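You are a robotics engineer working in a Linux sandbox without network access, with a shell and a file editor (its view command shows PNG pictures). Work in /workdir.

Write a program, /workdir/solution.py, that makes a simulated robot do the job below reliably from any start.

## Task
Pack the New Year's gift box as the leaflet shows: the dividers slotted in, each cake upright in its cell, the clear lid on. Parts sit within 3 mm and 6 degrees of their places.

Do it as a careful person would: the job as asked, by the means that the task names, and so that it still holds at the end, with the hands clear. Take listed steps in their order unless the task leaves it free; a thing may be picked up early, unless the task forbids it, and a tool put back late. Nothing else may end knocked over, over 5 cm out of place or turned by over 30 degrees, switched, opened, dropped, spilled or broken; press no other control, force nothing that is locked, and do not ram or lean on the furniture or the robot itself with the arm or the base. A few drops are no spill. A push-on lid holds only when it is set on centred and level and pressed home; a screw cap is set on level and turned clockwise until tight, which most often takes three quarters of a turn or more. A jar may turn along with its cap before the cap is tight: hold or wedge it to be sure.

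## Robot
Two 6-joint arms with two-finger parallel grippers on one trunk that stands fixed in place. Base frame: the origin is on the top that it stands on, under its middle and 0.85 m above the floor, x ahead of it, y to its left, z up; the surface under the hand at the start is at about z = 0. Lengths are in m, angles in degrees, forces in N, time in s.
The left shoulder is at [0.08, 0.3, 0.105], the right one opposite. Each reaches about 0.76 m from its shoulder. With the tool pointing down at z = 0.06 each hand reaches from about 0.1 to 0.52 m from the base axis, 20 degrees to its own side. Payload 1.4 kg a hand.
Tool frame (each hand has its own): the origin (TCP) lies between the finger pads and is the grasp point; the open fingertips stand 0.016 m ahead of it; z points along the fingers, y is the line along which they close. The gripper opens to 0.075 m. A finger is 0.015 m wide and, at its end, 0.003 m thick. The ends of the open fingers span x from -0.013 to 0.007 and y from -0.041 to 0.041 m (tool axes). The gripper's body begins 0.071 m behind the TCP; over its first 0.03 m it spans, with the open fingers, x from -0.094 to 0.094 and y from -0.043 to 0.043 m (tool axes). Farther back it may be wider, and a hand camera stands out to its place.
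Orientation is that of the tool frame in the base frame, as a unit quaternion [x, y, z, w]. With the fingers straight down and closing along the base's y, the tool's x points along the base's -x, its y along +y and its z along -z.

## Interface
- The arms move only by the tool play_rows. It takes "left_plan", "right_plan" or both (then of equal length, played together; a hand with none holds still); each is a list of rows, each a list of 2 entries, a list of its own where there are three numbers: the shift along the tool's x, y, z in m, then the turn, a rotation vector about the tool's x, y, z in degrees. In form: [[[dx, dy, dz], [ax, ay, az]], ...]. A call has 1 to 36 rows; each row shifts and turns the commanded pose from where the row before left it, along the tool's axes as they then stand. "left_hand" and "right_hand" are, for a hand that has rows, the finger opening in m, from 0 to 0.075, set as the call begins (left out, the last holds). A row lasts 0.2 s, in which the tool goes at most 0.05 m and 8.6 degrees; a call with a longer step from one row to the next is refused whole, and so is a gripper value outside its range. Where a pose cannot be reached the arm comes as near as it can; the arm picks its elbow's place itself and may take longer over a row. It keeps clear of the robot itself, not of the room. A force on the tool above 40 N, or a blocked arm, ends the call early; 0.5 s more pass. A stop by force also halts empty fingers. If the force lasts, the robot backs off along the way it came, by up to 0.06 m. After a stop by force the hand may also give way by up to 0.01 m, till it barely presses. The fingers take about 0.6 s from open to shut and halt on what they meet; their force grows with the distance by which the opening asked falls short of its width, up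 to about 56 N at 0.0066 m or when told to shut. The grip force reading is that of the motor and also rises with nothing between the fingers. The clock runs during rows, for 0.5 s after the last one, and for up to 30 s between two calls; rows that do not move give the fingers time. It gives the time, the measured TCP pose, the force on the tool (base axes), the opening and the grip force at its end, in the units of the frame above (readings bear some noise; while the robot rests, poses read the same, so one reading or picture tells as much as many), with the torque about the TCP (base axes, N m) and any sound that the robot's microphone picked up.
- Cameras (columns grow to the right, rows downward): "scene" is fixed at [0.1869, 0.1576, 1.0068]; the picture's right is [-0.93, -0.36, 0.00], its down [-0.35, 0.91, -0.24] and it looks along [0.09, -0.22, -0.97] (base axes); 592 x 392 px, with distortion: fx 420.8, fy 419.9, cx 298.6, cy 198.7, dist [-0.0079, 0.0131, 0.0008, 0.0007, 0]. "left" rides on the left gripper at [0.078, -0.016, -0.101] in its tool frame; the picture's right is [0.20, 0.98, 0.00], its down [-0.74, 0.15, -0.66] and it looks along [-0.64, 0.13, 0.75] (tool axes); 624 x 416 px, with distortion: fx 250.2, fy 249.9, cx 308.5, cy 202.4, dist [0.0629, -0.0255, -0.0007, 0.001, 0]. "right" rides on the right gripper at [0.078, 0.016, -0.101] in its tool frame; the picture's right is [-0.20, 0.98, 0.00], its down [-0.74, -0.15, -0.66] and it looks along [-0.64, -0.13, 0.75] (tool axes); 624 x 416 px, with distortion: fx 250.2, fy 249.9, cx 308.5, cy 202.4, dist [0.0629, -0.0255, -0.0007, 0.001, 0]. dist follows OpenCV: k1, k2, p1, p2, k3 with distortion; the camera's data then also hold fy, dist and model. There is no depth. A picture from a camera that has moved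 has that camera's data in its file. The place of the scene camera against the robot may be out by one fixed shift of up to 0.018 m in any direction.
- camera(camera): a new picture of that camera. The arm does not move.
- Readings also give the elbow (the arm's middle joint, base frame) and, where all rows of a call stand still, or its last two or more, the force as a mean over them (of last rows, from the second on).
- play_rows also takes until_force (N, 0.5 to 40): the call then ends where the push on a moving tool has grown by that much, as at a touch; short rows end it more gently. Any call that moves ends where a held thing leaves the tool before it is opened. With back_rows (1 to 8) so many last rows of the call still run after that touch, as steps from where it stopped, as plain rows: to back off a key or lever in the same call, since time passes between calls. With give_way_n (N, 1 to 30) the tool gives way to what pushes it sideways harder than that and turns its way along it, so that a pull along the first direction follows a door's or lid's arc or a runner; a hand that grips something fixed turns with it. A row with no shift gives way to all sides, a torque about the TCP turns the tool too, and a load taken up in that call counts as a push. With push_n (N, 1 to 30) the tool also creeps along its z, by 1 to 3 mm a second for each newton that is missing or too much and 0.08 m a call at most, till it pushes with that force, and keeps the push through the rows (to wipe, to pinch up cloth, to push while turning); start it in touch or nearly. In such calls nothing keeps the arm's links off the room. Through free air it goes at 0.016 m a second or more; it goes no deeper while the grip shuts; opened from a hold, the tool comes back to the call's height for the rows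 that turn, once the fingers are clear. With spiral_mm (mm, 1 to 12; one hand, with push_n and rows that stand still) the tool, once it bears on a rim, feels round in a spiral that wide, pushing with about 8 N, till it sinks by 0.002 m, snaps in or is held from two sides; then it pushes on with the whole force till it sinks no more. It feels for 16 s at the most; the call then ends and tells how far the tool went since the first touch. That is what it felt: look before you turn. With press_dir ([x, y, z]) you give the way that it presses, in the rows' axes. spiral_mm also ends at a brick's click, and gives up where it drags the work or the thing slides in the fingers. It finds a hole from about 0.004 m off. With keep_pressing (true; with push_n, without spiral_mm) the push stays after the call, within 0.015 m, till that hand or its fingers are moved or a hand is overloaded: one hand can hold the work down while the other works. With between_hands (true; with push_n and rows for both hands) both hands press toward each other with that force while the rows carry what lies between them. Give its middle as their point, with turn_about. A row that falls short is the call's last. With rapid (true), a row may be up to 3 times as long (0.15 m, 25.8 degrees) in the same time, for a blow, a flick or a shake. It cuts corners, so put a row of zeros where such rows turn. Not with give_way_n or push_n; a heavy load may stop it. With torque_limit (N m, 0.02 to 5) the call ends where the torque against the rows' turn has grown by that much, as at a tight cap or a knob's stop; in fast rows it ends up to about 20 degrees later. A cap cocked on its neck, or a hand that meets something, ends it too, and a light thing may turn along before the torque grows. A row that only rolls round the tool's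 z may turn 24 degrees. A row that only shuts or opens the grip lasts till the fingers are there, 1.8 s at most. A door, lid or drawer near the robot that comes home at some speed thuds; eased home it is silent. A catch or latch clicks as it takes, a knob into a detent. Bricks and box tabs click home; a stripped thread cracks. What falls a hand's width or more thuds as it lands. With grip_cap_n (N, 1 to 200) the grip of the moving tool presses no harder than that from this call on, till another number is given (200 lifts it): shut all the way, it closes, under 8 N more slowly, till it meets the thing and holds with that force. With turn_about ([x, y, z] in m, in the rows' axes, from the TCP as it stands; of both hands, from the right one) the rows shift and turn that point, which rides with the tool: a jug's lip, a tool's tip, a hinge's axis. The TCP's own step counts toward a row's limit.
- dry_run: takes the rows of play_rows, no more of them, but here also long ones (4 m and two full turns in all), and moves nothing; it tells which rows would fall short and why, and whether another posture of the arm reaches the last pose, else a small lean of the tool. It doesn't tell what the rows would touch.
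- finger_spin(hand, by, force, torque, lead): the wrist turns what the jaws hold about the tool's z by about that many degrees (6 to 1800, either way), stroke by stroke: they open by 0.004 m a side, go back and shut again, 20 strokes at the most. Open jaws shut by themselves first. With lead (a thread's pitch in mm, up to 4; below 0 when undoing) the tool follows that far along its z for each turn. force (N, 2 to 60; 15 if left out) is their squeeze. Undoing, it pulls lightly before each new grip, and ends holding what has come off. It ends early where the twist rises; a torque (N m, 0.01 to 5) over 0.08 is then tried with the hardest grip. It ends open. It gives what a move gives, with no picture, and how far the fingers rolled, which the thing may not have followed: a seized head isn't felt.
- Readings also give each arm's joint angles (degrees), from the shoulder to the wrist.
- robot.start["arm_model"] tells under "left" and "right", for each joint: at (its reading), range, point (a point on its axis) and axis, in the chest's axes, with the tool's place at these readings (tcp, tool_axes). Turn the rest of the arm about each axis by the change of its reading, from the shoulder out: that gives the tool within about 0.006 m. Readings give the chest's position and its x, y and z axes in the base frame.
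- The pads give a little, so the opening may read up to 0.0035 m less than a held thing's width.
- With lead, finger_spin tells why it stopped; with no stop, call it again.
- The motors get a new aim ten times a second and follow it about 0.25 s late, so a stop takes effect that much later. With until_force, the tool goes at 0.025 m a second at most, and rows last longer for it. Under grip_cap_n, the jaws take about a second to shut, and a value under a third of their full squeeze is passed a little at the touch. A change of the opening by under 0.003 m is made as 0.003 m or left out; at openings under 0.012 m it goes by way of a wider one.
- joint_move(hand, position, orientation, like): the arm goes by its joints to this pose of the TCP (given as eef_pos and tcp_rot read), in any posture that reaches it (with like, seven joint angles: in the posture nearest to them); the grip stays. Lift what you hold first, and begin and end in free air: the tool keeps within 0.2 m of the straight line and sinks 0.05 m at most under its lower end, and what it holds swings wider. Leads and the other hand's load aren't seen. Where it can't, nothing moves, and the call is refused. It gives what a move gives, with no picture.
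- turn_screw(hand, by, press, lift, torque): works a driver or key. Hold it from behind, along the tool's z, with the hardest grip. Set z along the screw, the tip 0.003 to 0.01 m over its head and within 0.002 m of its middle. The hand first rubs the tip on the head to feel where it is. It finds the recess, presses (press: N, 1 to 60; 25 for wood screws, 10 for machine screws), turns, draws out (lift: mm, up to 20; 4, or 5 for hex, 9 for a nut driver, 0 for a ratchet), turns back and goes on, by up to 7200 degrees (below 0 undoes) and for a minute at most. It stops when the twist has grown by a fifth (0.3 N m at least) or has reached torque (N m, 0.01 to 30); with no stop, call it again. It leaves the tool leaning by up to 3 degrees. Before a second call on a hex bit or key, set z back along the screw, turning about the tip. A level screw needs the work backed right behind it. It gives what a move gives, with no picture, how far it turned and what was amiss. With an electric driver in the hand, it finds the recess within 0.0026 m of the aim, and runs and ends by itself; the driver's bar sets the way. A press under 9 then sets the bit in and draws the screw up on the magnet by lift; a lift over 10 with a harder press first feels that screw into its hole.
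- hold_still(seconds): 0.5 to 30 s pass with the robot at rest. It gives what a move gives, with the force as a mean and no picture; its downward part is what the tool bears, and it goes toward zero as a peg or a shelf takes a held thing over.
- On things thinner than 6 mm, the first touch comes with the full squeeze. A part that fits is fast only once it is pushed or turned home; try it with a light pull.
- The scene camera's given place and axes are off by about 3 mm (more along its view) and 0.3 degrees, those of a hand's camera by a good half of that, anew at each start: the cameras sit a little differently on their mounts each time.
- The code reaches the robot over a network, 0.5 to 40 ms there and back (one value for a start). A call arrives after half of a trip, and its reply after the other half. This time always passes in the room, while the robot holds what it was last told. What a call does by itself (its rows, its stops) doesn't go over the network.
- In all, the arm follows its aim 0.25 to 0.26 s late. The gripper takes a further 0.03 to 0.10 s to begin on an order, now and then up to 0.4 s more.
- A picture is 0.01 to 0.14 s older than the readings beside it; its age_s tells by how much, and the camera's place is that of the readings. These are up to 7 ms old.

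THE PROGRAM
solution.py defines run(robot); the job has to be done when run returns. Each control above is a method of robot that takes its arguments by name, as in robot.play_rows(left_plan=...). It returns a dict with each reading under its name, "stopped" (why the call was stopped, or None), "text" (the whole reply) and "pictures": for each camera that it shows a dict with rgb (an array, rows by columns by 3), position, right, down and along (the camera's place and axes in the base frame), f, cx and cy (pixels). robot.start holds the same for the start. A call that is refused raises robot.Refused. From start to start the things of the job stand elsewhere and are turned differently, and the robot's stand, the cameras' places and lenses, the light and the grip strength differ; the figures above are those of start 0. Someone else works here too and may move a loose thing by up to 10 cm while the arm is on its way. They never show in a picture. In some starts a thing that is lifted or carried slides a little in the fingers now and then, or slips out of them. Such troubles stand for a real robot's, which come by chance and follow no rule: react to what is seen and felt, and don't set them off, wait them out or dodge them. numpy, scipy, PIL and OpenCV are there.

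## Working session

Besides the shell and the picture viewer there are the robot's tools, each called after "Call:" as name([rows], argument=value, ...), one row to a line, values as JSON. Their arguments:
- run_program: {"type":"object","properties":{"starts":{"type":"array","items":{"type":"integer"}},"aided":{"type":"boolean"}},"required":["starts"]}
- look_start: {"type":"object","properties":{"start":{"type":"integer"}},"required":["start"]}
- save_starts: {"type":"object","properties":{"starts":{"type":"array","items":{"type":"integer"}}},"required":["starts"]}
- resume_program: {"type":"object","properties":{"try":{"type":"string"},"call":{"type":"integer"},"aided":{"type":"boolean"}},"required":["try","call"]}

Start 0 reads:
time: 0.0
left_eef_pos: [0.3938, 0.2941, 0.1182]
left_tcp_rot: [-0.001, 1.0, -0.005, -0.008]
left_contact_force: [-0.5, 0.0, -0.1]
left_torque: [-0.01, -0.02, -0.03]
left_opening: 0.075
left_grip_force: 0.0
left_joint angles: [0.7, 24.6, 0.0, 76.4, 80.0, 89.4, 0.7]
left_elbow: [0.19, 0.298, 0.3451]
right_eef_pos: [0.3982, -0.2941, 0.1239]
right_tcp_rot: [-0.001, 1.0, 0.005, -0.007]
right_contact_force: [-0.4, -0.9, -0.8]
right_torque: [-0.02, -0.06, -0.02]
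right_opening: 0.075
right_grip_force: 0.0
right_joint angles: [0.6, 25.6, 0.0, 73.6, 81.6, 89.4, 0.5]
right_elbow: [0.1939, -0.2989, 0.3431]
chest position: [0.0001, -0.0001, 0.105]
chest axes: [[1.0, 0.0, 0.0], [0.0, 1.0, 0.0], [0.0, 0.0, 1.0]]
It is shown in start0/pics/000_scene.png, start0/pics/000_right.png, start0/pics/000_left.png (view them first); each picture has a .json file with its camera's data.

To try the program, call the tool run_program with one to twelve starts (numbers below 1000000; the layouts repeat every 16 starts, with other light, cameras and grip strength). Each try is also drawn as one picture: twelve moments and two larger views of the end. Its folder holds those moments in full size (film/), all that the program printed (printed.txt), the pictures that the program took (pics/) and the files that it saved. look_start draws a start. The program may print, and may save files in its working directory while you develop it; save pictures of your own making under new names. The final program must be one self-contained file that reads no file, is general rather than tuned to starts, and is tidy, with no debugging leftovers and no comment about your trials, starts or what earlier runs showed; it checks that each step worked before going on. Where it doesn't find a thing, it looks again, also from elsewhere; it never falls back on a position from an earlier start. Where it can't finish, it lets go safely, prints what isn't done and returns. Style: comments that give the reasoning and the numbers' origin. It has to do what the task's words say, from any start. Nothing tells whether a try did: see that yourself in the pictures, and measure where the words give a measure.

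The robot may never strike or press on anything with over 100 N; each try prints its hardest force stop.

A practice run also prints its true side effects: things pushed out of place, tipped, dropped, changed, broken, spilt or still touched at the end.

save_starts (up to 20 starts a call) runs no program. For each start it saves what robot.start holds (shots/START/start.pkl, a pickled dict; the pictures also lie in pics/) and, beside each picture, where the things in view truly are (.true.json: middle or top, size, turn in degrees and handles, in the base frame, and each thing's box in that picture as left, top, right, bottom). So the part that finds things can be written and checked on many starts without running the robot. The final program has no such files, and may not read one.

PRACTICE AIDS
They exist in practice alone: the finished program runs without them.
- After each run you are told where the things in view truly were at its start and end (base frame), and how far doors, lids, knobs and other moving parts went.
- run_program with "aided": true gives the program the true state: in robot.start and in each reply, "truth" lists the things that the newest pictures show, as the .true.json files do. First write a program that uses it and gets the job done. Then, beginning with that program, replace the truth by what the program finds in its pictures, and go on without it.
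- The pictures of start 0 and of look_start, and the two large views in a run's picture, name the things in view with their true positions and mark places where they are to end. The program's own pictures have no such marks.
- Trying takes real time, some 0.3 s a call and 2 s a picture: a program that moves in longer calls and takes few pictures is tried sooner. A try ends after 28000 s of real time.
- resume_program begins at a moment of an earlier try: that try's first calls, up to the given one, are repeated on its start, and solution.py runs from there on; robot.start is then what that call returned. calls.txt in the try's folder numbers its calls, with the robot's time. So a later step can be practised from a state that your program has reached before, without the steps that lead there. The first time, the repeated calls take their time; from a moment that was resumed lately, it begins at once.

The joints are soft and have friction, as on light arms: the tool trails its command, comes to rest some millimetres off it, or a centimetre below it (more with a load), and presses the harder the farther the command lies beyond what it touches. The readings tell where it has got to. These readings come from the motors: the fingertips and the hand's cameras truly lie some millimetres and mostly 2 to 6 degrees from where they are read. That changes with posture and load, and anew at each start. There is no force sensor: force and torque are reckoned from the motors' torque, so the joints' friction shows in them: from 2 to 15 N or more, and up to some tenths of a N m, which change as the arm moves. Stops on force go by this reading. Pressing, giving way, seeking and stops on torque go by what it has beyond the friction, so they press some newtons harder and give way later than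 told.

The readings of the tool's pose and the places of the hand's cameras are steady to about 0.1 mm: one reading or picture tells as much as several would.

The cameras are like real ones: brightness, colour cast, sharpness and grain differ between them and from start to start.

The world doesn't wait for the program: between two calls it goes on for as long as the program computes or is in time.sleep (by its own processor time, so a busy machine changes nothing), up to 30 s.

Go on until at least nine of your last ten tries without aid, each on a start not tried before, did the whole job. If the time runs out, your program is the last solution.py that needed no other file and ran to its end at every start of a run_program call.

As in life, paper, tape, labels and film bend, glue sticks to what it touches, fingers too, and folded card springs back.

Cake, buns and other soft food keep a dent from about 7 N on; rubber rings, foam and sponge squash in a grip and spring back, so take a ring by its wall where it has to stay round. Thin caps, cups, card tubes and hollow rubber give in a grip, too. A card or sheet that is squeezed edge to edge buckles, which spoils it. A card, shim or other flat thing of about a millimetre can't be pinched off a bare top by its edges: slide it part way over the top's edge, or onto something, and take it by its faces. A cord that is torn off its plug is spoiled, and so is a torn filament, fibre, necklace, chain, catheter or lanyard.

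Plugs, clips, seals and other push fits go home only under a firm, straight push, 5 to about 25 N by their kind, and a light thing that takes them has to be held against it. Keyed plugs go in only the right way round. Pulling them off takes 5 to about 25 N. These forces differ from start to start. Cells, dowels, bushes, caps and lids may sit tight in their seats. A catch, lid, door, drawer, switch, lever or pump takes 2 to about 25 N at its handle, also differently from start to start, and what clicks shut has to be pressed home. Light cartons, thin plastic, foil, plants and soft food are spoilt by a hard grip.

```bash
cd /workdir; ls -laR . | head -50; cat start0/pics/*.json; nproc; free -g; python3 -V; pip list 2>/dev/null
```

```text
.:
total 16
drwxr-xr-x  4 agent agent 4096 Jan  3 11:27 .
drwxr-xr-x 22 root  root  4096 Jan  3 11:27 ..
drwxr-xr-x  2 agent agent 4096 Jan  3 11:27 pics
drwxr-xr-x  3 agent agent 4096 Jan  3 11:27 start0

./pics:
total 8
drwxr-xr-x 2 agent agent 4096 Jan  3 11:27 .
drwxr-xr-x 4 agent agent 4096 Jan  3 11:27 ..

./start0:
total 12
drwxr-xr-x 3 agent agent 4096 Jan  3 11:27 .
drwxr-xr-x 4 agent agent 4096 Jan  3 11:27 ..
drwxr-xr-x 2 agent agent 4096 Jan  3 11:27 pics

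./start0/pics:
total 1096
drwxr-xr-x 2 agent agent   4096 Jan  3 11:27 .
drwxr-xr-x 3 agent agent   4096 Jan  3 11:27 ..
-rw-r--r-- 1 agent agent    274 Jan  1  1970 000_left.json
-rw-r--r-- 1 agent agent 382228 Jan  1  1970 000_left.png
-rw-r--r-- 1 agent agent    276 Jan  1  1970 000_right.json
-rw-r--r-- 1 agent agent 343202 Jan  1  1970 000_right.png
-rw-r--r-- 1 agent agent    276 Jan  1  1970 000_scene.json
-rw-r--r-- 1 agent agent 369610 Jan  1  1970 000_scene.png
{"position": [0.317, 0.2787, 0.2206], "right": [-0.2039, 0.9789, -0.007], "down": [0.7489, 0.1605, 0.643], "along": [0.6306, 0.1259, -0.7659], "f": 250.2, "cx": 308.5, "cy": 202.4, "fy": 249.9, "dist": [0.0629, -0.0255, -0.0007, 0.001, 0], "model": "radial", "age_s": 0.116}{"position": [0.3217, -0.2798, 0.2253], "right": [0.201, 0.9796, 0.0067], "down": [0.7482, -0.158, 0.6445], "along": [0.6324, -0.1245, -0.7647], "f": 250.2, "cx": 308.5, "cy": 202.4, "fy": 249.9, "dist": [0.0629, -0.0255, -0.0007, 0.001, 0], "model": "radial", "age_s": 0.125}{"position": [0.1869, 0.1576, 1.0068], "right": [-0.9335, -0.3587, 0.0], "down": [-0.3481, 0.906, -0.2408], "along": [0.0864, -0.2247, -0.9706], "f": 420.8, "cx": 298.6, "cy": 198.7, "fy": 419.9, "dist": [-0.0079, 0.0131, 0.0008, 0.0007, 0], "model": "radial", "age_s": 0.105}2
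               total        used        free      shared  buff/cache   available
Mem:               3           0           3           0           0           3
Swap:              0           0           0
Python 3.13.15
```

View /workdir/start0/pics/000_scene.png

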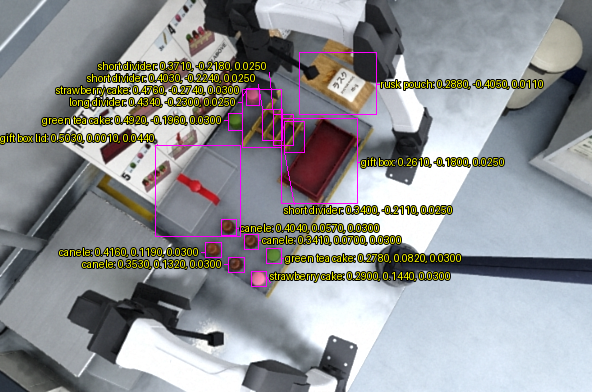

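View /workdir/start0/pics/000_right.png

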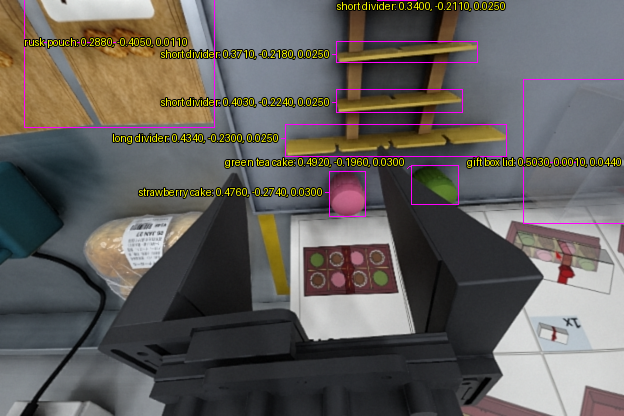

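View /workdir/start0/pics/000_left.png

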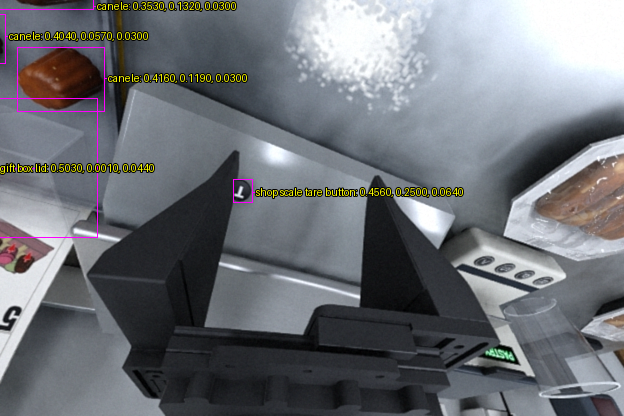

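Call:
save_starts(starts=[0,1,2,3,4,5,6,7,8,9,10,11,12,13,14,15])

```text
shots/0: start.pkl, pics/000_scene.true.json, pics/000_right.true.json, pics/000_left.true.json
shots/1: start.pkl, pics/000_scene.true.json, pics/000_right.true.json, pics/000_left.true.json
shots/2: start.pkl, pics/000_scene.true.json, pics/000_right.true.json, pics/000_left.true.json
shots/3: start.pkl, pics/000_scene.true.json, pics/000_right.true.json, pics/000_left.true.json
shots/4: start.pkl, pics/000_scene.true.json, pics/000_right.true.json, pics/000_left.true.json
shots/5: start.pkl, pics/000_scene.true.json, pics/000_right.true.json, pics/000_left.true.json
shots/6: start.pkl, pics/000_scene.true.json, pics/000_right.true.json, pics/000_left.true.json
shots/7: start.pkl, pics/000_scene.true.json, pics/000_right.true.json, pics/000_left.true.json
shots/8: start.pkl, pics/000_scene.true.json, pics/000_right.true.json, pics/000_left.true.json
shots/9: start.pkl, pics/000_scene.true.json, pics/000_right.true.json, pics/000_left.true.json
shots/10: start.pkl, pics/000_scene.true.json, pics/000_right.true.json, pics/000_left.true.json
shots/11: start.pkl, pics/000_scene.true.json, pics/000_right.true.json, pics/000_left.true.json
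shots/12: start.pkl, pics/000_scene.true.json, pics/000_right.true.json, pics/000_left.true.json
shots/13: start.pkl, pics/000_scene.true.json, pics/000_right.true.json, pics/000_left.true.json
shots/14: start.pkl, pics/000_scene.true.json, pics/000_right.true.json, pics/000_left.true.json
shots/15: start.pkl, pics/000_scene.true.json, pics/000_right.true.json, pics/000_left.true.json
```

Call:
look_start(start=1)

```text
time: 0.0
left_eef_pos: [0.3978, 0.2945, 0.1173]
left_tcp_rot: [-0.003, 1.0, -0.005, -0.001]
left_contact_force: [-0.6, -0.5, -1.5]
left_torque: [0.0, 0.01, -0.03]
left_opening: 0.0751
left_grip_force: 0.0
left_joint angles: [0.6, 24.8, 0.0, 76.1, 79.3, 89.4, 0.8]
left_elbow: [0.191, 0.2989, 0.3451]
right_eef_pos: [0.3976, -0.2938, 0.1245]
right_tcp_rot: [0.001, 1.0, 0.005, -0.005]
right_contact_force: [0.0, 0.2, 0.4]
right_torque: [0.01, 0.0, 0.01]
right_opening: 0.0751
right_grip_force: 0.2
right_joint angles: [0.6, 25.3, 0.0, 73.8, 81.5, 89.3, 0.8]
right_elbow: [0.193, -0.298, 0.344]
chest position: [-0.0, -0.0002, 0.1051]
chest axes: [[1.0, 0.0, 0.0], [0.0, 1.0, 0.0], [0.0, 0.0, 1.0]]
pictures: runs/002_start1/pics/000_scene.png, runs/002_start1/pics/000_right.png, runs/002_start1/pics/000_left.png
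```

```bash
cd /workdir; ls shots/0 shots/0/pics; cat shots/0/pics/000_scene.true.json; echo; cat shots/0/pics/000_right.true.json; python3 -c "
import pickle
s=pickle.load(open('shots/0/start.pkl','rb'))
for k,v in s.items():
    if k=='pictures':
        for c,p in v.items(): print(c,{a:(b if a!='rgb' else b.shape) for a,b in p.items()})
    else: print(k,v)
"; python3 -c "
import numpy,scipy,cv2,PIL; print(numpy.__version__,scipy.__version__,cv2.__version__,PIL.__version__)"; python3 -c "import matplotlib"; python3 -c "import torch"; python3 -c "import sklearn"; which gcc g++ cc
```

```text
shots/0:
pics
start.pkl

shots/0/pics:
000_left.json
000_left.png
000_left.true.json
000_right.json
000_right.png
000_right.true.json
000_scene.json
000_scene.png
000_scene.true.json
{"time_s": 0.0, "things": [{"name": "long divider", "centre": [0.434, -0.23, 0.025], "size": [0.174, 0.002, 0.027], "yaw": -101.0, "tilt": 0, "foot_top_z": [0.011, 0.038], "box": [242, 89, 281, 147]}, {"name": "short divider", "centre": [0.403, -0.224, 0.025], "size": [0.086, 0.002, 0.027], "yaw": -101.0, "tilt": 0, "foot_top_z": [0.011, 0.038], "box": [262, 109, 282, 140]}, {"name": "short divider", "centre": [0.371, -0.218, 0.025], "size": [0.086, 0.002, 0.027], "yaw": -101.0, "tilt": 0, "foot_top_z": [0.011, 0.038], "box": [273, 114, 293, 145]}, {"name": "short divider", "centre": [0.34, -0.211, 0.025], "size": [0.086, 0.002, 0.027], "yaw": -101.0, "tilt": 0, "foot_top_z": [0.011, 0.038], "box": [284, 121, 304, 152]}, {"name": "green tea cake", "centre": [0.278, 0.082, 0.03], "size": [0.033, 0.033, 0.038], "yaw": -11.0, "tilt": 0, "foot_top_z": [0.011, 0.049], "box": [266, 248, 281, 263]}, {"name": "canele", "centre": [0.416, 0.119, 0.03], "size": [0.033, 0.033, 0.038], "yaw": -11.0, "tilt": 0, "foot_top_z":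 [0.011, 0.049], "box": [205, 242, 221, 257]}, {"name": "strawberry cake", "centre": [0.476, -0.274, 0.03], "size": [0.033, 0.033, 0.038], "yaw": -11.0, "tilt": 0, "foot_top_z": [0.011, 0.049], "box": [246, 88, 259, 105]}, {"name": "canele", "centre": [0.353, 0.132, 0.03], "size": [0.033, 0.033, 0.038], "yaw": -11.0, "tilt": 0, "foot_top_z": [0.011, 0.049], "box": [228, 257, 244, 272]}, {"name": "canele", "centre": [0.404, 0.057, 0.03], "size": [0.033, 0.033, 0.038], "yaw": -11.0, "tilt": 0, "foot_top_z": [0.011, 0.049], "box": [221, 219, 236, 235]}, {"name": "strawberry cake", "centre": [0.29, 0.144, 0.03], "size": [0.033, 0.033, 0.038], "yaw": -11.0, "tilt": 0, "foot_top_z": [0.011, 0.049], "box": [251, 271, 266, 286]}, {"name": "canele", "centre": [0.341, 0.07, 0.03], "size": [0.033, 0.033, 0.038], "yaw": -11.0, "tilt": 0, "foot_top_z": [0.011, 0.049], "box": [244, 234, 258, 249]}, {"name": "green tea cake", "centre": [0.492, -0.196, 0.03], "size": [0.033, 0.033, 0.038], "yaw": -11.0, "tilt": 0, "foot_top_z": [0.011, 0.049], "box": [228, 113, 242, 130]}, {"name": "gift box lid", "centre": [0.503, 0.001, 0.044], "size": [0.191, 0.103, 0.066], "yaw": -101.0, "tilt": 0, "foot_top_z": [0.011, 0.077], "box": [155, 145, 240, 236]}, {"name": "shop scale tare button", "centre": [0.456, 0.25, 0.064], "handles": [[0.455, 0.25, 0.066]], "moves": "slides", "axis": [0.5, -0.1, -0.86], "now": -0.0, "shut_open": [0.0, 0.002]}, {"name": "rusk pouch", "centre": [0.288, -0.405, 0.011], "size": [0.1, 0.18, 0.022], "yaw": -103.0, "tilt": 0, "foot_top_z": [0.0, 0.022], "box": [299, 52, 376, 114]}, {"name": "gift box", "centre": [0.261, -0.18, 0.025], "size": [0.193, 0.105, 0.027], "yaw": -101.0, "tilt": 0, "foot_top_z": [0.011, 0.038], "box": [281, 118, 357, 203]}]}
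{"time_s": 0.0, "things": [{"name": "long divider", "centre": [0.434, -0.23, 0.025], "size": [0.174, 0.002, 0.027], "yaw": -101.0, "tilt": 0, "foot_top_z": [0.011, 0.038], "box": [285, 124, 506, 156]}, {"name": "short divider", "centre": [0.403, -0.224, 0.025], "size": [0.086, 0.002, 0.027], "yaw": -101.0, "tilt": 0, "foot_top_z": [0.011, 0.038], "box": [336, 89, 462, 112]}, {"name": "short divider", "centre": [0.371, -0.218, 0.025], "size": [0.086, 0.002, 0.027], "yaw": -101.0, "tilt": 0, "foot_top_z": [0.011, 0.038], "box": [336, 41, 477, 62]}, {"name": "short divider", "centre": [0.34, -0.211, 0.025], "size": [0.086, 0.002, 0.027], "yaw": -101.0, "tilt": 0, "foot_top_z": [0.011, 0.038], "box": [337, -20, 496, -1]}, {"name": "green tea cake", "centre": [0.278, 0.082, 0.03], "size": [0.033, 0.033, 0.038], "yaw": -11.0, "tilt": 0, "foot_top_z": [0.011, 0.049]}, {"name": "canele", "centre": [0.416, 0.119, 0.03], "size": [0.033, 0.033, 0.038], "yaw": -11.0, "tilt": 0, "foot_top_z": [0.011, 0.049]}, {"name": "strawberry cake", "centre": [0.476, -0.274, 0.03], "size": [0.033, 0.033, 0.038], "yaw": -11.0, "tilt": 0, "foot_top_z": [0.011, 0.049], "box": [329, 171, 365, 216]}, {"name": "canele", "centre": [0.353, 0.132, 0.03], "size": [0.033, 0.033, 0.038], "yaw": -11.0, "tilt": 0, "foot_top_z": [0.011, 0.049]}, {"name": "canele", "centre": [0.404, 0.057, 0.03], "size": [0.033, 0.033, 0.038], "yaw": -11.0, "tilt": 0, "foot_top_z": [0.011, 0.049]}, {"name": "strawberry cake", "centre": [0.29, 0.144, 0.03], "size": [0.033, 0.033, 0.038], "yaw": -11.0, "tilt": 0, "foot_top_z": [0.011, 0.049]}, {"name": "canele", "centre": [0.341, 0.07, 0.03], "size": [0.033, 0.033, 0.038], "yaw": -11.0, "tilt": 0, "foot_top_z": [0.011, 0.049]}, {"name": "green tea cake", "centre": [0.492, -0.196,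 0.03], "size": [0.033, 0.033, 0.038], "yaw": -11.0, "tilt": 0, "foot_top_z": [0.011, 0.049], "box": [411, 165, 458, 204]}, {"name": "gift box lid", "centre": [0.503, 0.001, 0.044], "size": [0.191, 0.103, 0.066], "yaw": -101.0, "tilt": 0, "foot_top_z": [0.011, 0.077], "box": [523, 79, 643, 223]}, {"name": "shop scale tare button", "centre": [0.456, 0.25, 0.064], "handles": [[0.455, 0.25, 0.066]], "moves": "slides", "axis": [0.5, -0.1, -0.86], "now": -0.0, "shut_open": [0.0, 0.002]}, {"name": "rusk pouch", "centre": [0.288, -0.405, 0.011], "size": [0.1, 0.18, 0.022], "yaw": -103.0, "tilt": 0, "foot_top_z": [0.0, 0.022], "box": [24, -19, 214, 127]}, {"name": "gift box", "centre": [0.261, -0.18, 0.025], "size": [0.193, 0.105, 0.027], "yaw": -101.0, "tilt": 0, "foot_top_z": [0.011, 0.038]}]}stopped None
text time: 0.0
left_eef_pos: [0.3938, 0.2941, 0.1182]
left_tcp_rot: [-0.001, 1.0, -0.005, -0.008]
left_contact_force: [-0.5, 0.0, -0.1]
left_torque: [-0.01, -0.02, -0.03]
left_opening: 0.075
left_grip_force: 0.0
left_joint angles: [0.7, 24.6, 0.0, 76.4, 80.0, 89.4, 0.7]
left_elbow: [0.19, 0.298, 0.3451]
right_eef_pos: [0.3982, -0.2941, 0.1239]
right_tcp_rot: [-0.001, 1.0, 0.005, -0.007]
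right_contact_force: [-0.4, -0.9, -0.8]
right_torque: [-0.02, -0.06, -0.02]
right_opening: 0.075
right_grip_force: 0.0
right_joint angles: [0.6, 25.6, 0.0, 73.6, 81.6, 89.4, 0.5]
right_elbow: [0.1939, -0.2989, 0.3431]
chest position: [0.0001, -0.0001, 0.105]
chest axes: [[1.0, 0.0, 0.0], [0.0, 1.0, 0.0], [0.0, 0.0, 1.0]]
time 0.0
left_eef_pos [0.3938, 0.2941, 0.1182]
left_tcp_rot [-0.001, 1.0, -0.005, -0.008]
left_contact_force [-0.5, 0.0, -0.1]
left_torque [-0.01, -0.02, -0.03]
left_opening 0.075
left_grip_force 0.0
left_joint angles [0.7, 24.6, 0.0, 76.4, 80.0, 89.4, 0.7]
left_elbow [0.19, 0.298, 0.3451]
right_eef_pos [0.3982, -0.2941, 0.1239]
right_tcp_rot [-0.001, 1.0, 0.005, -0.007]
right_contact_force [-0.4, -0.9, -0.8]
right_torque [-0.02, -0.06, -0.02]
right_opening 0.075
right_grip_force 0.0
right_joint angles [0.6, 25.6, 0.0, 73.6, 81.6, 89.4, 0.5]
right_elbow [0.1939, -0.2989, 0.3431]
chest position [0.0001, -0.0001, 0.105]
chest axes [[1.0, 0.0, 0.0], [0.0, 1.0, 0.0], [0.0, 0.0, 1.0]]
scene {'position': array([0.1869, 0.1576, 1.0068]), 'right': array([-0.9335, -0.3587,  0.    ]), 'down': array([-0.3481,  0.906 , -0.2408]), 'along': array([ 0.0864, -0.2247, -0.9706]), 'f': 420.8, 'cx': 298.6, 'cy': 198.7, 'fy': 419.9, 'dist': array([-0.0079,  0.0131,  0.0008,  0.0007,  0.    ]), 'model': 'radial', 'age_s': 0.105, 'rgb': (392, 592, 3)}
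right {'position': array([ 0.3217, -0.2798,  0.2253]), 'right': array([0.201 , 0.9796, 0.0067]), 'down': array([ 0.7482, -0.158 ,  0.6445]), 'along': array([ 0.6324, -0.1245, -0.7647]), 'f': 250.2, 'cx': 308.5, 'cy': 202.4, 'fy': 249.9, 'dist': array([ 0.0629, -0.0255, -0.0007,  0.001 ,  0.    ]), 'model': 'radial', 'age_s': 0.125, 'rgb': (416, 624, 3)}
left {'position': array([0.317 , 0.2787, 0.2206]), 'right': array([-0.2039,  0.9789, -0.007 ]), 'down': array([0.7489, 0.1605, 0.643 ]), 'along': array([ 0.6306,  0.1259, -0.7659]), 'f': 250.2, 'cx': 308.5, 'cy': 202.4, 'fy': 249.9, 'dist': array([ 0.0629, -0.0255, -0.0007,  0.001 ,  0.    ]), 'model': 'radial', 'age_s': 0.116, 'rgb': (416, 624, 3)}
arm_model {'left': {'at': [0.66, 24.56, 0.0, 76.37, 79.98, 89.4, 0.72], 'range': [[-148.0, 173.0], [-88.0, 118.0], [0.0, 0.0], [2.0, 175.0], [-88.0, 88.0], [2.0, 178.0], [-118.0, 118.0]], 'point': [[0.06, 0.3, -0.0409], [0.08, 0.2997, 0.0], [0.08, 0.2997, 0.0], [0.1897, 0.2985, 0.2402], [0.4416, 0.2956, 0.2526], [0.48, 0.2952, 0.178], [0.4399, 0.2952, 0.1433]], 'axis': [[0.0, 0.0, -1.0], [0.0115, 0.9999, 0.0], [0.0, 0.0, 0.0], [0.0115, 0.9999, 0.0], [0.0115, 0.9999, 0.0], [0.9998, -0.0115, -0.0158], [0.0159, 0.0102, 0.9998]], 'slides': [False, False, False, False, False, False, False], 'tcp': [0.3938, 0.2939, 0.0131], 'tool_axes': [[-0.9999, -0.001, 0.0159], [-0.0012, 0.9999, -0.0102], [-0.0159, -0.0102, -0.9998]]}, 'right': {'at': [0.62, 25.56, 0.0, 73.57, 81.63, 89.39, 0.52], 'range': [[-148.0, 173.0], [-88.0, 118.0], [0.0, 0.0], [2.0, 175.0], [-88.0, 88.0], [2.0, 178.0], [-118.0, 118.0]], 'point': [[0.06, -0.3, -0.0409], [0.08, -0.2998, 0.0], [0.08, -0.2998, 0.0], [0.1939, -0.2985, 0.2382], [0.4453, -0.2958, 0.2586], [0.4838, -0.2954, 0.184], [0.4438, -0.2954, 0.1493]], 'axis':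 [[0.0, 0.0, 1.0], [-0.0109, 0.9999, 0.0], [0.0, 0.0, 0.0], [-0.0109, 0.9999, 0.0], [-0.0109, 0.9999, 0.0], [-0.9999, -0.0109, 0.0133], [-0.0135, 0.0106, -0.9999]], 'slides': [False, False, False, False, False, False, False], 'tcp': [0.3981, -0.2941, 0.0189], 'tool_axes': [[-0.9999, -0.0019, 0.0134], [-0.0017, 0.9999, 0.0106], [-0.0135, 0.0106, -0.9999]]}}
2.3.5 1.16.1 4.12.0 12.3.0Traceback (most recent call last):
  File "<string>", line 1, in <module>
    import matplotlib
ModuleNotFoundError: No module named 'matplotlib'
Traceback (most recent call last):
  File "<string>", line 1, in <module>
    import torch
ModuleNotFoundError: No module named 'torch'
Traceback (most recent call last):
  File "<string>", line 1, in <module>
    import sklearn
ModuleNotFoundError: No module named 'sklearn'
which: no gcc in (/usr/local/sbin:/usr/local/bin:/usr/sbin:/usr/bin:/sbin:/bin)
which: no g++ in (/usr/local/sbin:/usr/local/bin:/usr/sbin:/usr/bin:/sbin:/bin)
which: no cc in (/usr/local/sbin:/usr/local/bin:/usr/sbin:/usr/bin:/sbin:/bin)
```

View /workdir/runs/002_start1/pics/000_scene.png

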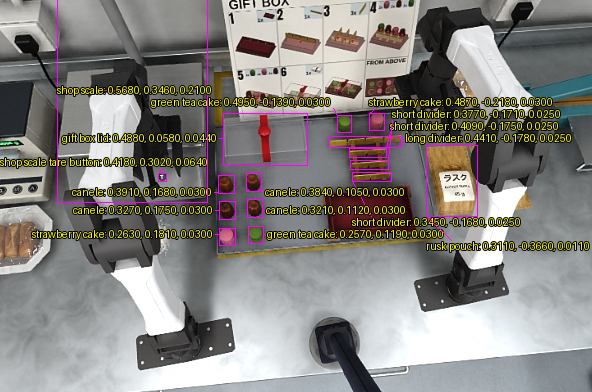

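```bash
cd /workdir; mkdir -p v; cat > mont.py <<'E'
import pickle,numpy as np,cv2,json
S=[pickle.load(open(f'shots/{i}/start.pkl','rb')) for i in range(16)]
for cam in ['scene','left','right']:
  for g in range(2):
    ims=[S[i]['pictures'][cam]['rgb'][:,:,::-1].copy() for i in range(g*8,g*8+8)]
    for k,im in enumerate(ims): cv2.putText(im,str(g*8+k),(5,25),0,0.9,(0,255,255),2)
    ims.append(np.zeros_like(ims[0]))
    cv2.imwrite(f'v/m_{cam}{g}.png',np.vstack([np.hstack(ims[r*3:r*3+3]) for r in range(3)]))
for i in range(16):
    t=json.load(open(f'shots/{i}/pics/000_scene.true.json'))['things']
    p=S[i]['pictures']['scene']
    print(i,'cam',p['position'],p['along'],p['f'],p['rgb'].shape,S[i]['pictures']['left']['rgb'].shape,S[i]['pictures']['left']['f'], S[i]['left_eef_pos'],S[i]['right_eef_pos'],S[i]['chest position'])
    for x in t:
        if x['name'] in('gift box','gift box lid','long divider','rusk pouch'): print('   ',x['name'],x['centre'],x['size'],x['yaw'],x['foot_top_z'])
    print('   ',[(x['name'][:5],x['centre'][:2]) for x in t if 'cake' in x['name'] or 'canele' in x['name'] or 'short' in x['name']], set(tuple(x['size']) for x in t if 'cake' in x['name'] or 'canele' in x['name'] or 'short' in x['name']))
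    print('   ',set(x['name'] for x in t))
E
python3 mont.py
```

```text
0 cam [0.1869 0.1576 1.0068] [ 0.0864 -0.2247 -0.9706] 420.8 (392, 592, 3) (416, 624, 3) 250.2 [0.3938, 0.2941, 0.1182] [0.3982, -0.2941, 0.1239] [0.0001, -0.0001, 0.105]
    long divider [0.434, -0.23, 0.025] [0.174, 0.002, 0.027] -101.0 [0.011, 0.038]
    gift box lid [0.503, 0.001, 0.044] [0.191, 0.103, 0.066] -101.0 [0.011, 0.077]
    rusk pouch [0.288, -0.405, 0.011] [0.1, 0.18, 0.022] -103.0 [0.0, 0.022]
    gift box [0.261, -0.18, 0.025] [0.193, 0.105, 0.027] -101.0 [0.011, 0.038]
    [('short', [0.403, -0.224]), ('short', [0.371, -0.218]), ('short', [0.34, -0.211]), ('green', [0.278, 0.082]), ('canel', [0.416, 0.119]), ('straw', [0.476, -0.274]), ('canel', [0.353, 0.132]), ('canel', [0.404, 0.057]), ('straw', [0.29, 0.144]), ('canel', [0.341, 0.07]), ('green', [0.492, -0.196])] {(0.033, 0.033, 0.038), (0.086, 0.002, 0.027)}
    {'canele', 'short divider', 'strawberry cake', 'gift box', 'gift box lid', 'green tea cake', 'rusk pouch', 'shop scale tare button', 'long divider'}
1 cam [-0.0349  0.0873  0.9576] [ 0.3647 -0.0711 -0.9284] 438.9 (392, 592, 3) (416, 624, 3) 250.2 [0.3978, 0.2945, 0.1173] [0.3976, -0.2938, 0.1245] [-0.0, -0.0002, 0.1051]
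    long divider [0.441, -0.178, 0.025] [0.174, 0.002, 0.027] -96.0 [0.011, 0.038]
    gift box lid [0.488, 0.058, 0.044] [0.191, 0.103, 0.066] -96.0 [0.011, 0.077]
    rusk pouch [0.311, -0.366, 0.011] [0.1, 0.18, 0.022] -98.0 [0.0, 0.022]
    [('short', [0.409, -0.175]), ('short', [0.377, -0.171]), ('short', [0.345, -0.168]), ('green', [0.257, 0.119]), ('canel', [0.391, 0.168]), ('straw', [0.487, -0.218]), ('canel', [0.327, 0.175]), ('canel', [0.384, 0.105]), ('straw', [0.263, 0.181]), ('canel', [0.321, 0.112]), ('green', [0.495, -0.139])] {(0.033, 0.033, 0.038), (0.086, 0.002, 0.027)}
    {'canele', 'short divider', 'strawberry cake', 'gift box lid', 'shop scale', 'green tea cake', 'rusk pouch', 'shop scale tare button', 'long divider'}
2 cam [0.1214 0.0092 0.9857] [ 0.1917 -0.0109 -0.9814] 428.1 (392, 592, 3) (416, 624, 3) 250.2 [0.3972, 0.2942, 0.1087] [0.398, -0.2942, 0.1242] [0.0001, -0.0, 0.105]
    long divider [0.45, -0.169, 0.025] [0.174, 0.002, 0.027] -95.0 [0.011, 0.038]
    gift box lid [0.493, 0.068, 0.044] [0.191, 0.103, 0.066] -95.0 [0.011, 0.077]
    rusk pouch [0.325, -0.359, 0.011] [0.1, 0.18, 0.022] -97.0 [0.0, 0.022]
    [('short', [0.418, -0.167]), ('short', [0.387, -0.164]), ('short', [0.355, -0.161]), ('green', [0.261, 0.124]), ('canel', [0.394, 0.176]), ('straw', [0.497, -0.208]), ('canel', [0.33, 0.181]), ('canel', [0.388, 0.113]), ('straw', [0.266, 0.187]), ('canel', [0.325, 0.119]), ('green', [0.504, -0.129])] {(0.033, 0.033, 0.038), (0.086, 0.002, 0.027)}
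    {'canele', 'short divider', 'strawberry cake', 'gift box lid', 'shop scale', 'green tea cake', 'rusk pouch', 'shop scale tare button', 'long divider'}
3 cam [0.1066 0.0125 0.9837] [ 0.2041 -0.0112 -0.9789] 435.6 (392, 592, 3) (416, 624, 3) 250.2 [0.3966, 0.2943, 0.1172] [0.3971, -0.2938, 0.1245] [0.0001, -0.0001, 0.1051]
    long divider [0.449, -0.171, 0.025] [0.174, 0.002, 0.027] -95.0 [0.011, 0.038]
    gift box lid [0.491, 0.066, 0.044] [0.191, 0.103, 0.066] -95.0 [0.011, 0.077]
    rusk pouch [0.323, -0.361, 0.011] [0.1, 0.18, 0.022] -97.0 [0.0, 0.022]
    [('short', [0.417, -0.168]), ('short', [0.385, -0.165]), ('short', [0.353, -0.163]), ('green', [0.259, 0.123]), ('canel', [0.392, 0.174]), ('straw', [0.495, -0.21]), ('canel', [0.328, 0.18]), ('canel', [0.387, 0.111]), ('straw', [0.265, 0.185]), ('canel', [0.323, 0.117]), ('green', [0.502, -0.13])] {(0.033, 0.033, 0.038), (0.086, 0.002, 0.027)}
    {'canele', 'short divider', 'strawberry cake', 'gift box lid', 'shop scale', 'green tea cake', 'rusk pouch', 'shop scale tare button', 'long divider'}
4 cam [ 0.0073 -0.1576  0.9287] [ 0.3146  0.2501 -0.9157] 471.9 (392, 592, 3) (416, 624, 3) 250.2 [0.3961, 0.2933, 0.1216] [0.3978, -0.2936, 0.1245] [-0.0, 0.0, 0.1051]
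    long divider [0.476, -0.107, 0.025] [0.174, 0.002, 0.027] -87.0 [0.011, 0.038]
    gift box lid [0.484, 0.134, 0.044] [0.191, 0.103, 0.066] -87.0 [0.011, 0.077]
    rusk pouch [0.378, -0.313, 0.011] [0.1, 0.18, 0.022] -89.0 [0.0, 0.022]
    rusk pouch [0.384, -0.427, 0.011] [0.1, 0.18, 0.023] -84.0 [0.0, 0.023]
    [('short', [0.444, -0.108]), ('short', [0.412, -0.11]), ('short', [0.38, -0.112]), ('green', [0.247, 0.157]), ('canel', [0.371, 0.227]), ('straw', [0.528, -0.139]), ('canel', [0.307, 0.223]), ('canel', [0.375, 0.164]), ('straw', [0.243, 0.22]), ('canel', [0.311, 0.161]), ('green', [0.523, -0.059])] {(0.033, 0.033, 0.038), (0.086, 0.002, 0.027)}
    {'canele', 'short divider', 'strawberry cake', 'gift box lid', 'green tea cake', 'rusk pouch', 'shop scale tare button', 'long divider'}
5 cam [ 0.0454 -0.2024  0.9424] [ 0.2653  0.3083 -0.9135] 508.2 (392, 592, 3) (416, 624, 3) 250.2 [0.3965, 0.2935, 0.1221] [0.3969, -0.2941, 0.125] [0.0001, 0.0, 0.1048]
    long divider [0.477, -0.09, 0.025] [0.174, 0.002, 0.027] -86.0 [0.011, 0.038]
    gift box lid [0.482, 0.151, 0.044] [0.191, 0.103, 0.066] -86.0 [0.011, 0.077]
    rusk pouch [0.382, -0.297, 0.011] [0.1, 0.18, 0.022] -88.0 [0.0, 0.022]
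    rusk pouch [0.39, -0.412, 0.011] [0.1, 0.18, 0.023] -83.0 [0.0, 0.023]
    [('short', [0.445, -0.092]), ('short', [0.413, -0.095]), ('short', [0.381, -0.097]), ('green', [0.244, 0.17]), ('canel', [0.367, 0.242]), ('straw', [0.529, -0.122]), ('canel', [0.303, 0.237]), ('canel', [0.372, 0.179]), ('straw', [0.239, 0.233]), ('canel', [0.308, 0.175]), ('green', [0.523, -0.042])] {(0.033, 0.033, 0.038), (0.086, 0.002, 0.027)}
    {'canele', 'short divider', 'strawberry cake', 'gift box lid', 'green tea cake', 'rusk pouch', 'shop scale tare button', 'long divider'}
6 cam [ 0.1244 -0.0583  0.9938] [ 0.1678  0.0585 -0.9841] 417.3 (392, 592, 3) (416, 624, 3) 250.2 [0.3973, 0.2935, 0.1109] [0.3976, -0.2941, 0.1239] [-0.0, 0.0, 0.105]
    long divider [0.439, -0.192, 0.025] [0.174, 0.002, 0.027] -98.0 [0.011, 0.038]
    gift box lid [0.493, 0.043, 0.044] [0.191, 0.103, 0.066] -98.0 [0.011, 0.077]
    rusk pouch [0.305, -0.376, 0.011] [0.1, 0.18, 0.022] -100.0 [0.0, 0.022]
    [('short', [0.408, -0.187]), ('short', [0.376, -0.183]), ('short', [0.344, -0.179]), ('green', [0.264, 0.11]), ('canel', [0.399, 0.156]), ('straw', [0.484, -0.233]), ('canel', [0.336, 0.164]), ('canel', [0.391, 0.093]), ('straw', [0.272, 0.173]), ('canel', [0.327, 0.102]), ('green', [0.495, -0.154])] {(0.033, 0.033, 0.038), (0.086, 0.002, 0.027)}
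    {'canele', 'short divider', 'strawberry cake', 'gift box lid', 'shop scale', 'green tea cake', 'rusk pouch', 'shop scale tare button', 'long divider'}
7 cam [-0.185  -0.3172  0.7639] [ 0.5764  0.4226 -0.6994] 524.7 (392, 592, 3) (416, 624, 3) 250.2 [0.3985, 0.294, 0.1131] [0.3978, -0.2939, 0.124] [-0.0001, -0.0001, 0.1048]
    long divider [0.447, -0.179, 0.025] [0.174, 0.002, 0.027] -98.0 [0.011, 0.038]
    gift box lid [0.501, 0.056, 0.044] [0.191, 0.103, 0.066] -98.0 [0.011, 0.077]
    rusk pouch [0.313, -0.363, 0.011] [0.1, 0.18, 0.022] -100.0 [0.0, 0.022]
    [('short', [0.416, -0.175]), ('short', [0.384, -0.17]), ('short', [0.352, -0.166]), ('green', [0.272, 0.123]), ('canel', [0.408, 0.169]), ('straw', [0.492, -0.22]), ('canel', [0.344, 0.177]), ('canel', [0.399, 0.106]), ('straw', [0.281, 0.186]), ('canel', [0.336, 0.115]), ('green', [0.503, -0.141])] {(0.033, 0.033, 0.038), (0.086, 0.002, 0.027)}
    {'canele', 'short divider', 'strawberry cake', 'gift box lid', 'shop scale', 'green tea cake', 'rusk pouch', 'shop scale tare button', 'long divider'}
8 cam [ 0.1584 -0.0122  1.0102] [ 0.1435  0.0233 -0.9894] 441.5 (392, 592, 3) (416, 624, 3) 250.2 [0.3975, 0.2936, 0.1306] [0.398, -0.2943, 0.1242] [0.0001, 0.0002, 0.105]
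    long divider [0.48, -0.06, 0.025] [0.174, 0.002, 0.027] -83.0 [0.011, 0.038]
    gift box lid [0.473, 0.181, 0.044] [0.191, 0.103, 0.066] -83.0 [0.011, 0.077]
    rusk pouch [0.396, -0.272, 0.011] [0.1, 0.18, 0.022] -85.0 [0.0, 0.022]
    rusk pouch [0.41, -0.386, 0.011] [0.1, 0.18, 0.023] -80.0 [0.0, 0.023]
    [('short', [0.448, -0.064]), ('short', [0.417, -0.068]), ('short', [0.385, -0.072]), ('green', [0.234, 0.188]), ('canel', [0.354, 0.266]), ('straw', [0.534, -0.089]), ('canel', [0.29, 0.258]), ('canel', [0.361, 0.203]), ('straw', [0.226, 0.25]), ('canel', [0.298, 0.196]), ('green', [0.524, -0.009])] {(0.033, 0.033, 0.038), (0.086, 0.002, 0.027)}
    {'canele', 'short divider', 'strawberry cake', 'gift box lid', 'green tea cake', 'rusk pouch', 'shop scale tare button', 'long divider'}
9 cam [ 0.148  -0.123   0.9836] [ 0.1425  0.2011 -0.9691] 474.1 (392, 592, 3) (416, 624, 3) 250.2 [0.3976, 0.2939, 0.1231] [0.3973, -0.2942, 0.1246] [-0.0001, 0.0001, 0.1049]
    long divider [0.478, -0.089, 0.025] [0.174, 0.002, 0.027] -85.0 [0.011, 0.038]
    gift box lid [0.48, 0.152, 0.044] [0.191, 0.103, 0.066] -85.0 [0.011, 0.077]
    rusk pouch [0.386, -0.298, 0.011] [0.1, 0.18, 0.022] -87.0 [0.0, 0.022]
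    rusk pouch [0.395, -0.412, 0.011] [0.1, 0.18, 0.023] -82.0 [0.0, 0.023]
    [('short', [0.446, -0.092]), ('short', [0.414, -0.094]), ('short', [0.382, -0.097]), ('green', [0.241, 0.168]), ('canel', [0.364, 0.242]), ('straw', [0.53, -0.12]), ('canel', [0.3, 0.236]), ('canel', [0.369, 0.179]), ('straw', [0.236, 0.231]), ('canel', [0.305, 0.173]), ('green', [0.524, -0.04])] {(0.033, 0.033, 0.038), (0.086, 0.002, 0.027)}
    {'canele', 'short divider', 'strawberry cake', 'gift box lid', 'green tea cake', 'rusk pouch', 'shop scale tare button', 'long divider'}
10 cam [0.151  0.0087 0.9819] [ 0.1378  0.009  -0.9904] 417.4 (392, 592, 3) (416, 624, 3) 250.2 [0.3966, 0.2932, 0.1215] [0.3975, -0.2937, 0.1241] [0.0, -0.0003, 0.1049]
    long divider [0.473, -0.108, 0.025] [0.174, 0.002, 0.027] -87.0 [0.011, 0.038]
    gift box lid [0.481, 0.133, 0.044] [0.191, 0.103, 0.066] -87.0 [0.011, 0.077]
    rusk pouch [0.375, -0.314, 0.011] [0.1, 0.18, 0.022] -89.0 [0.0, 0.022]
    rusk pouch [0.382, -0.428, 0.011] [0.1, 0.18, 0.023] -84.0 [0.0, 0.023]
    [('short', [0.441, -0.11]), ('short', [0.409, -0.111]), ('short', [0.377, -0.113]), ('green', [0.243, 0.156]), ('canel', [0.368, 0.226]), ('straw', [0.525, -0.14]), ('canel', [0.304, 0.222]), ('canel', [0.371, 0.163]), ('straw', [0.24, 0.219]), ('canel', [0.307, 0.159]), ('green', [0.52, -0.06])] {(0.033, 0.033, 0.038), (0.086, 0.002, 0.027)}
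    {'canele', 'short divider', 'strawberry cake', 'gift box lid', 'green tea cake', 'rusk pouch', 'shop scale tare button', 'long divider'}
11 cam [-0.0317  0.0238  0.9419] [ 0.3612 -0.0141 -0.9324] 421.7 (392, 592, 3) (416, 624, 3) 250.2 [0.3968, 0.2935, 0.1233] [0.397, -0.2938, 0.1248] [-0.0001, -0.0, 0.1049]
    long divider [0.47, -0.089, 0.025] [0.174, 0.002, 0.027] -87.0 [0.011, 0.038]
    gift box lid [0.478, 0.151, 0.044] [0.191, 0.103, 0.066] -87.0 [0.011, 0.077]
    rusk pouch [0.373, -0.296, 0.011] [0.1, 0.18, 0.022] -89.0 [0.0, 0.022]
    rusk pouch [0.38, -0.41, 0.011] [0.1, 0.18, 0.023] -84.0 [0.0, 0.023]
    [('short', [0.438, -0.091]), ('short', [0.406, -0.093]), ('short', [0.374, -0.095]), ('green', [0.24, 0.173]), ('canel', [0.364, 0.244]), ('straw', [0.522, -0.121]), ('canel', [0.3, 0.24]), ('canel', [0.368, 0.181]), ('straw', [0.236, 0.236]), ('canel', [0.304, 0.177]), ('green', [0.517, -0.042])] {(0.033, 0.033, 0.038), (0.086, 0.002, 0.027)}
    {'canele', 'short divider', 'strawberry cake', 'gift box lid', 'green tea cake', 'rusk pouch', 'shop scale tare button', 'long divider'}
12 cam [ 0.0026 -0.1424  0.9469] [ 0.3123  0.1697 -0.9347] 460.7 (392, 592, 3) (416, 624, 3) 250.2 [0.3969, 0.2937, 0.1173] [0.3975, -0.2946, 0.124] [-0.0002, 0.0, 0.1051]
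    long divider [0.439, -0.189, 0.025] [0.174, 0.002, 0.027] -97.0 [0.011, 0.038]
    gift box lid [0.492, 0.046, 0.044] [0.191, 0.103, 0.066] -97.0 [0.011, 0.077]
    rusk pouch [0.305, -0.374, 0.011] [0.1, 0.18, 0.022] -99.0 [0.0, 0.022]
    [('short', [0.407, -0.185]), ('short', [0.375, -0.181]), ('short', [0.344, -0.177]), ('green', [0.262, 0.112]), ('canel', [0.397, 0.158]), ('straw', [0.484, -0.23]), ('canel', [0.334, 0.166]), ('canel', [0.389, 0.096]), ('straw', [0.27, 0.175]), ('canel', [0.326, 0.104]), ('green', [0.494, -0.151])] {(0.033, 0.033, 0.038), (0.086, 0.002, 0.027)}
    {'canele', 'short divider', 'strawberry cake', 'gift box lid', 'shop scale', 'green tea cake', 'rusk pouch', 'shop scale tare button', 'long divider'}
13 cam [ 0.0224 -0.039   0.9621] [ 0.3007  0.0589 -0.9519] 443.9 (392, 592, 3) (416, 624, 3) 250.2 [0.3972, 0.2937, 0.1258] [0.3995, -0.2947, 0.1269] [0.0, -0.0003, 0.105]
    long divider [0.442, -0.18, 0.025] [0.174, 0.002, 0.027] -97.0 [0.011, 0.038]
    gift box lid [0.494, 0.056, 0.044] [0.191, 0.103, 0.066] -97.0 [0.011, 0.077]
    rusk pouch [0.309, -0.365, 0.011] [0.1, 0.18, 0.022] -99.0 [0.0, 0.022]
    [('short', [0.41, -0.176]), ('short', [0.379, -0.172]), ('short', [0.347, -0.168]), ('green', [0.264, 0.121]), ('canel', [0.399, 0.167]), ('straw', [0.487, -0.221]), ('canel', [0.336, 0.176]), ('canel', [0.391, 0.105]), ('straw', [0.272, 0.184]), ('canel', [0.328, 0.113]), ('green', [0.497, -0.141])] {(0.033, 0.033, 0.038), (0.086, 0.002, 0.027)}
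    {'canele', 'short divider', 'strawberry cake', 'gift box lid', 'shop scale', 'green tea cake', 'rusk pouch', 'shop scale tare button', 'long divider'}
14 cam [ 0.0558 -0.0834  0.9851] [ 0.2525  0.1639 -0.9536] 451.9 (392, 592, 3) (416, 624, 3) 250.2 [0.3972, 0.2939, 0.1293] [0.3972, -0.2933, 0.1248] [0.0001, 0.0, 0.105]
    long divider [0.471, -0.063, 0.025] [0.174, 0.002, 0.027] -83.0 [0.011, 0.038]
    gift box lid [0.465, 0.178, 0.044] [0.191, 0.103, 0.066] -83.0 [0.011, 0.077]
    rusk pouch [0.385, -0.275, 0.011] [0.1, 0.18, 0.022] -85.0 [0.0, 0.022]
    rusk pouch [0.398, -0.388, 0.011] [0.1, 0.18, 0.023] -80.0 [0.0, 0.023]
    [('short', [0.439, -0.067]), ('short', [0.407, -0.071]), ('short', [0.375, -0.074]), ('green', [0.227, 0.187]), ('canel', [0.347, 0.264]), ('straw', [0.524, -0.092]), ('canel', [0.283, 0.256]), ('canel', [0.354, 0.201]), ('straw', [0.22, 0.249]), ('canel', [0.29, 0.194]), ('green', [0.515, -0.013])] {(0.033, 0.033, 0.038), (0.086, 0.002, 0.027)}
    {'canele', 'short divider', 'strawberry cake', 'gift box lid', 'green tea cake', 'rusk pouch', 'shop scale tare button', 'long divider'}
15 cam [ 0.0483 -0.0943  0.9673] [ 0.27    0.1726 -0.9473] 449.7 (392, 592, 3) (416, 624, 3) 250.2 [0.3997, 0.294, 0.1207] [0.3976, -0.2942, 0.1246] [-0.0, 0.0, 0.1051]
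    long divider [0.476, -0.084, 0.025] [0.174, 0.002, 0.027] -86.0 [0.011, 0.038]
    gift box lid [0.479, 0.157, 0.044] [0.191, 0.103, 0.066] -86.0 [0.011, 0.077]
    rusk pouch [0.383, -0.292, 0.011] [0.1, 0.18, 0.022] -88.0 [0.0, 0.022]
    rusk pouch [0.392, -0.406, 0.011] [0.1, 0.18, 0.023] -83.0 [0.0, 0.023]
    [('short', [0.444, -0.087]), ('short', [0.412, -0.089]), ('short', [0.38, -0.092]), ('green', [0.241, 0.174]), ('canel', [0.363, 0.247]), ('straw', [0.528, -0.115]), ('canel', [0.3, 0.242]), ('canel', [0.368, 0.184]), ('straw', [0.236, 0.237]), ('canel', [0.304, 0.179]), ('green', [0.522, -0.035])] {(0.033, 0.033, 0.038), (0.086, 0.002, 0.027)}
    {'canele', 'short divider', 'strawberry cake', 'gift box lid', 'green tea cake', 'rusk pouch', 'shop scale tare button', 'long divider'}
```

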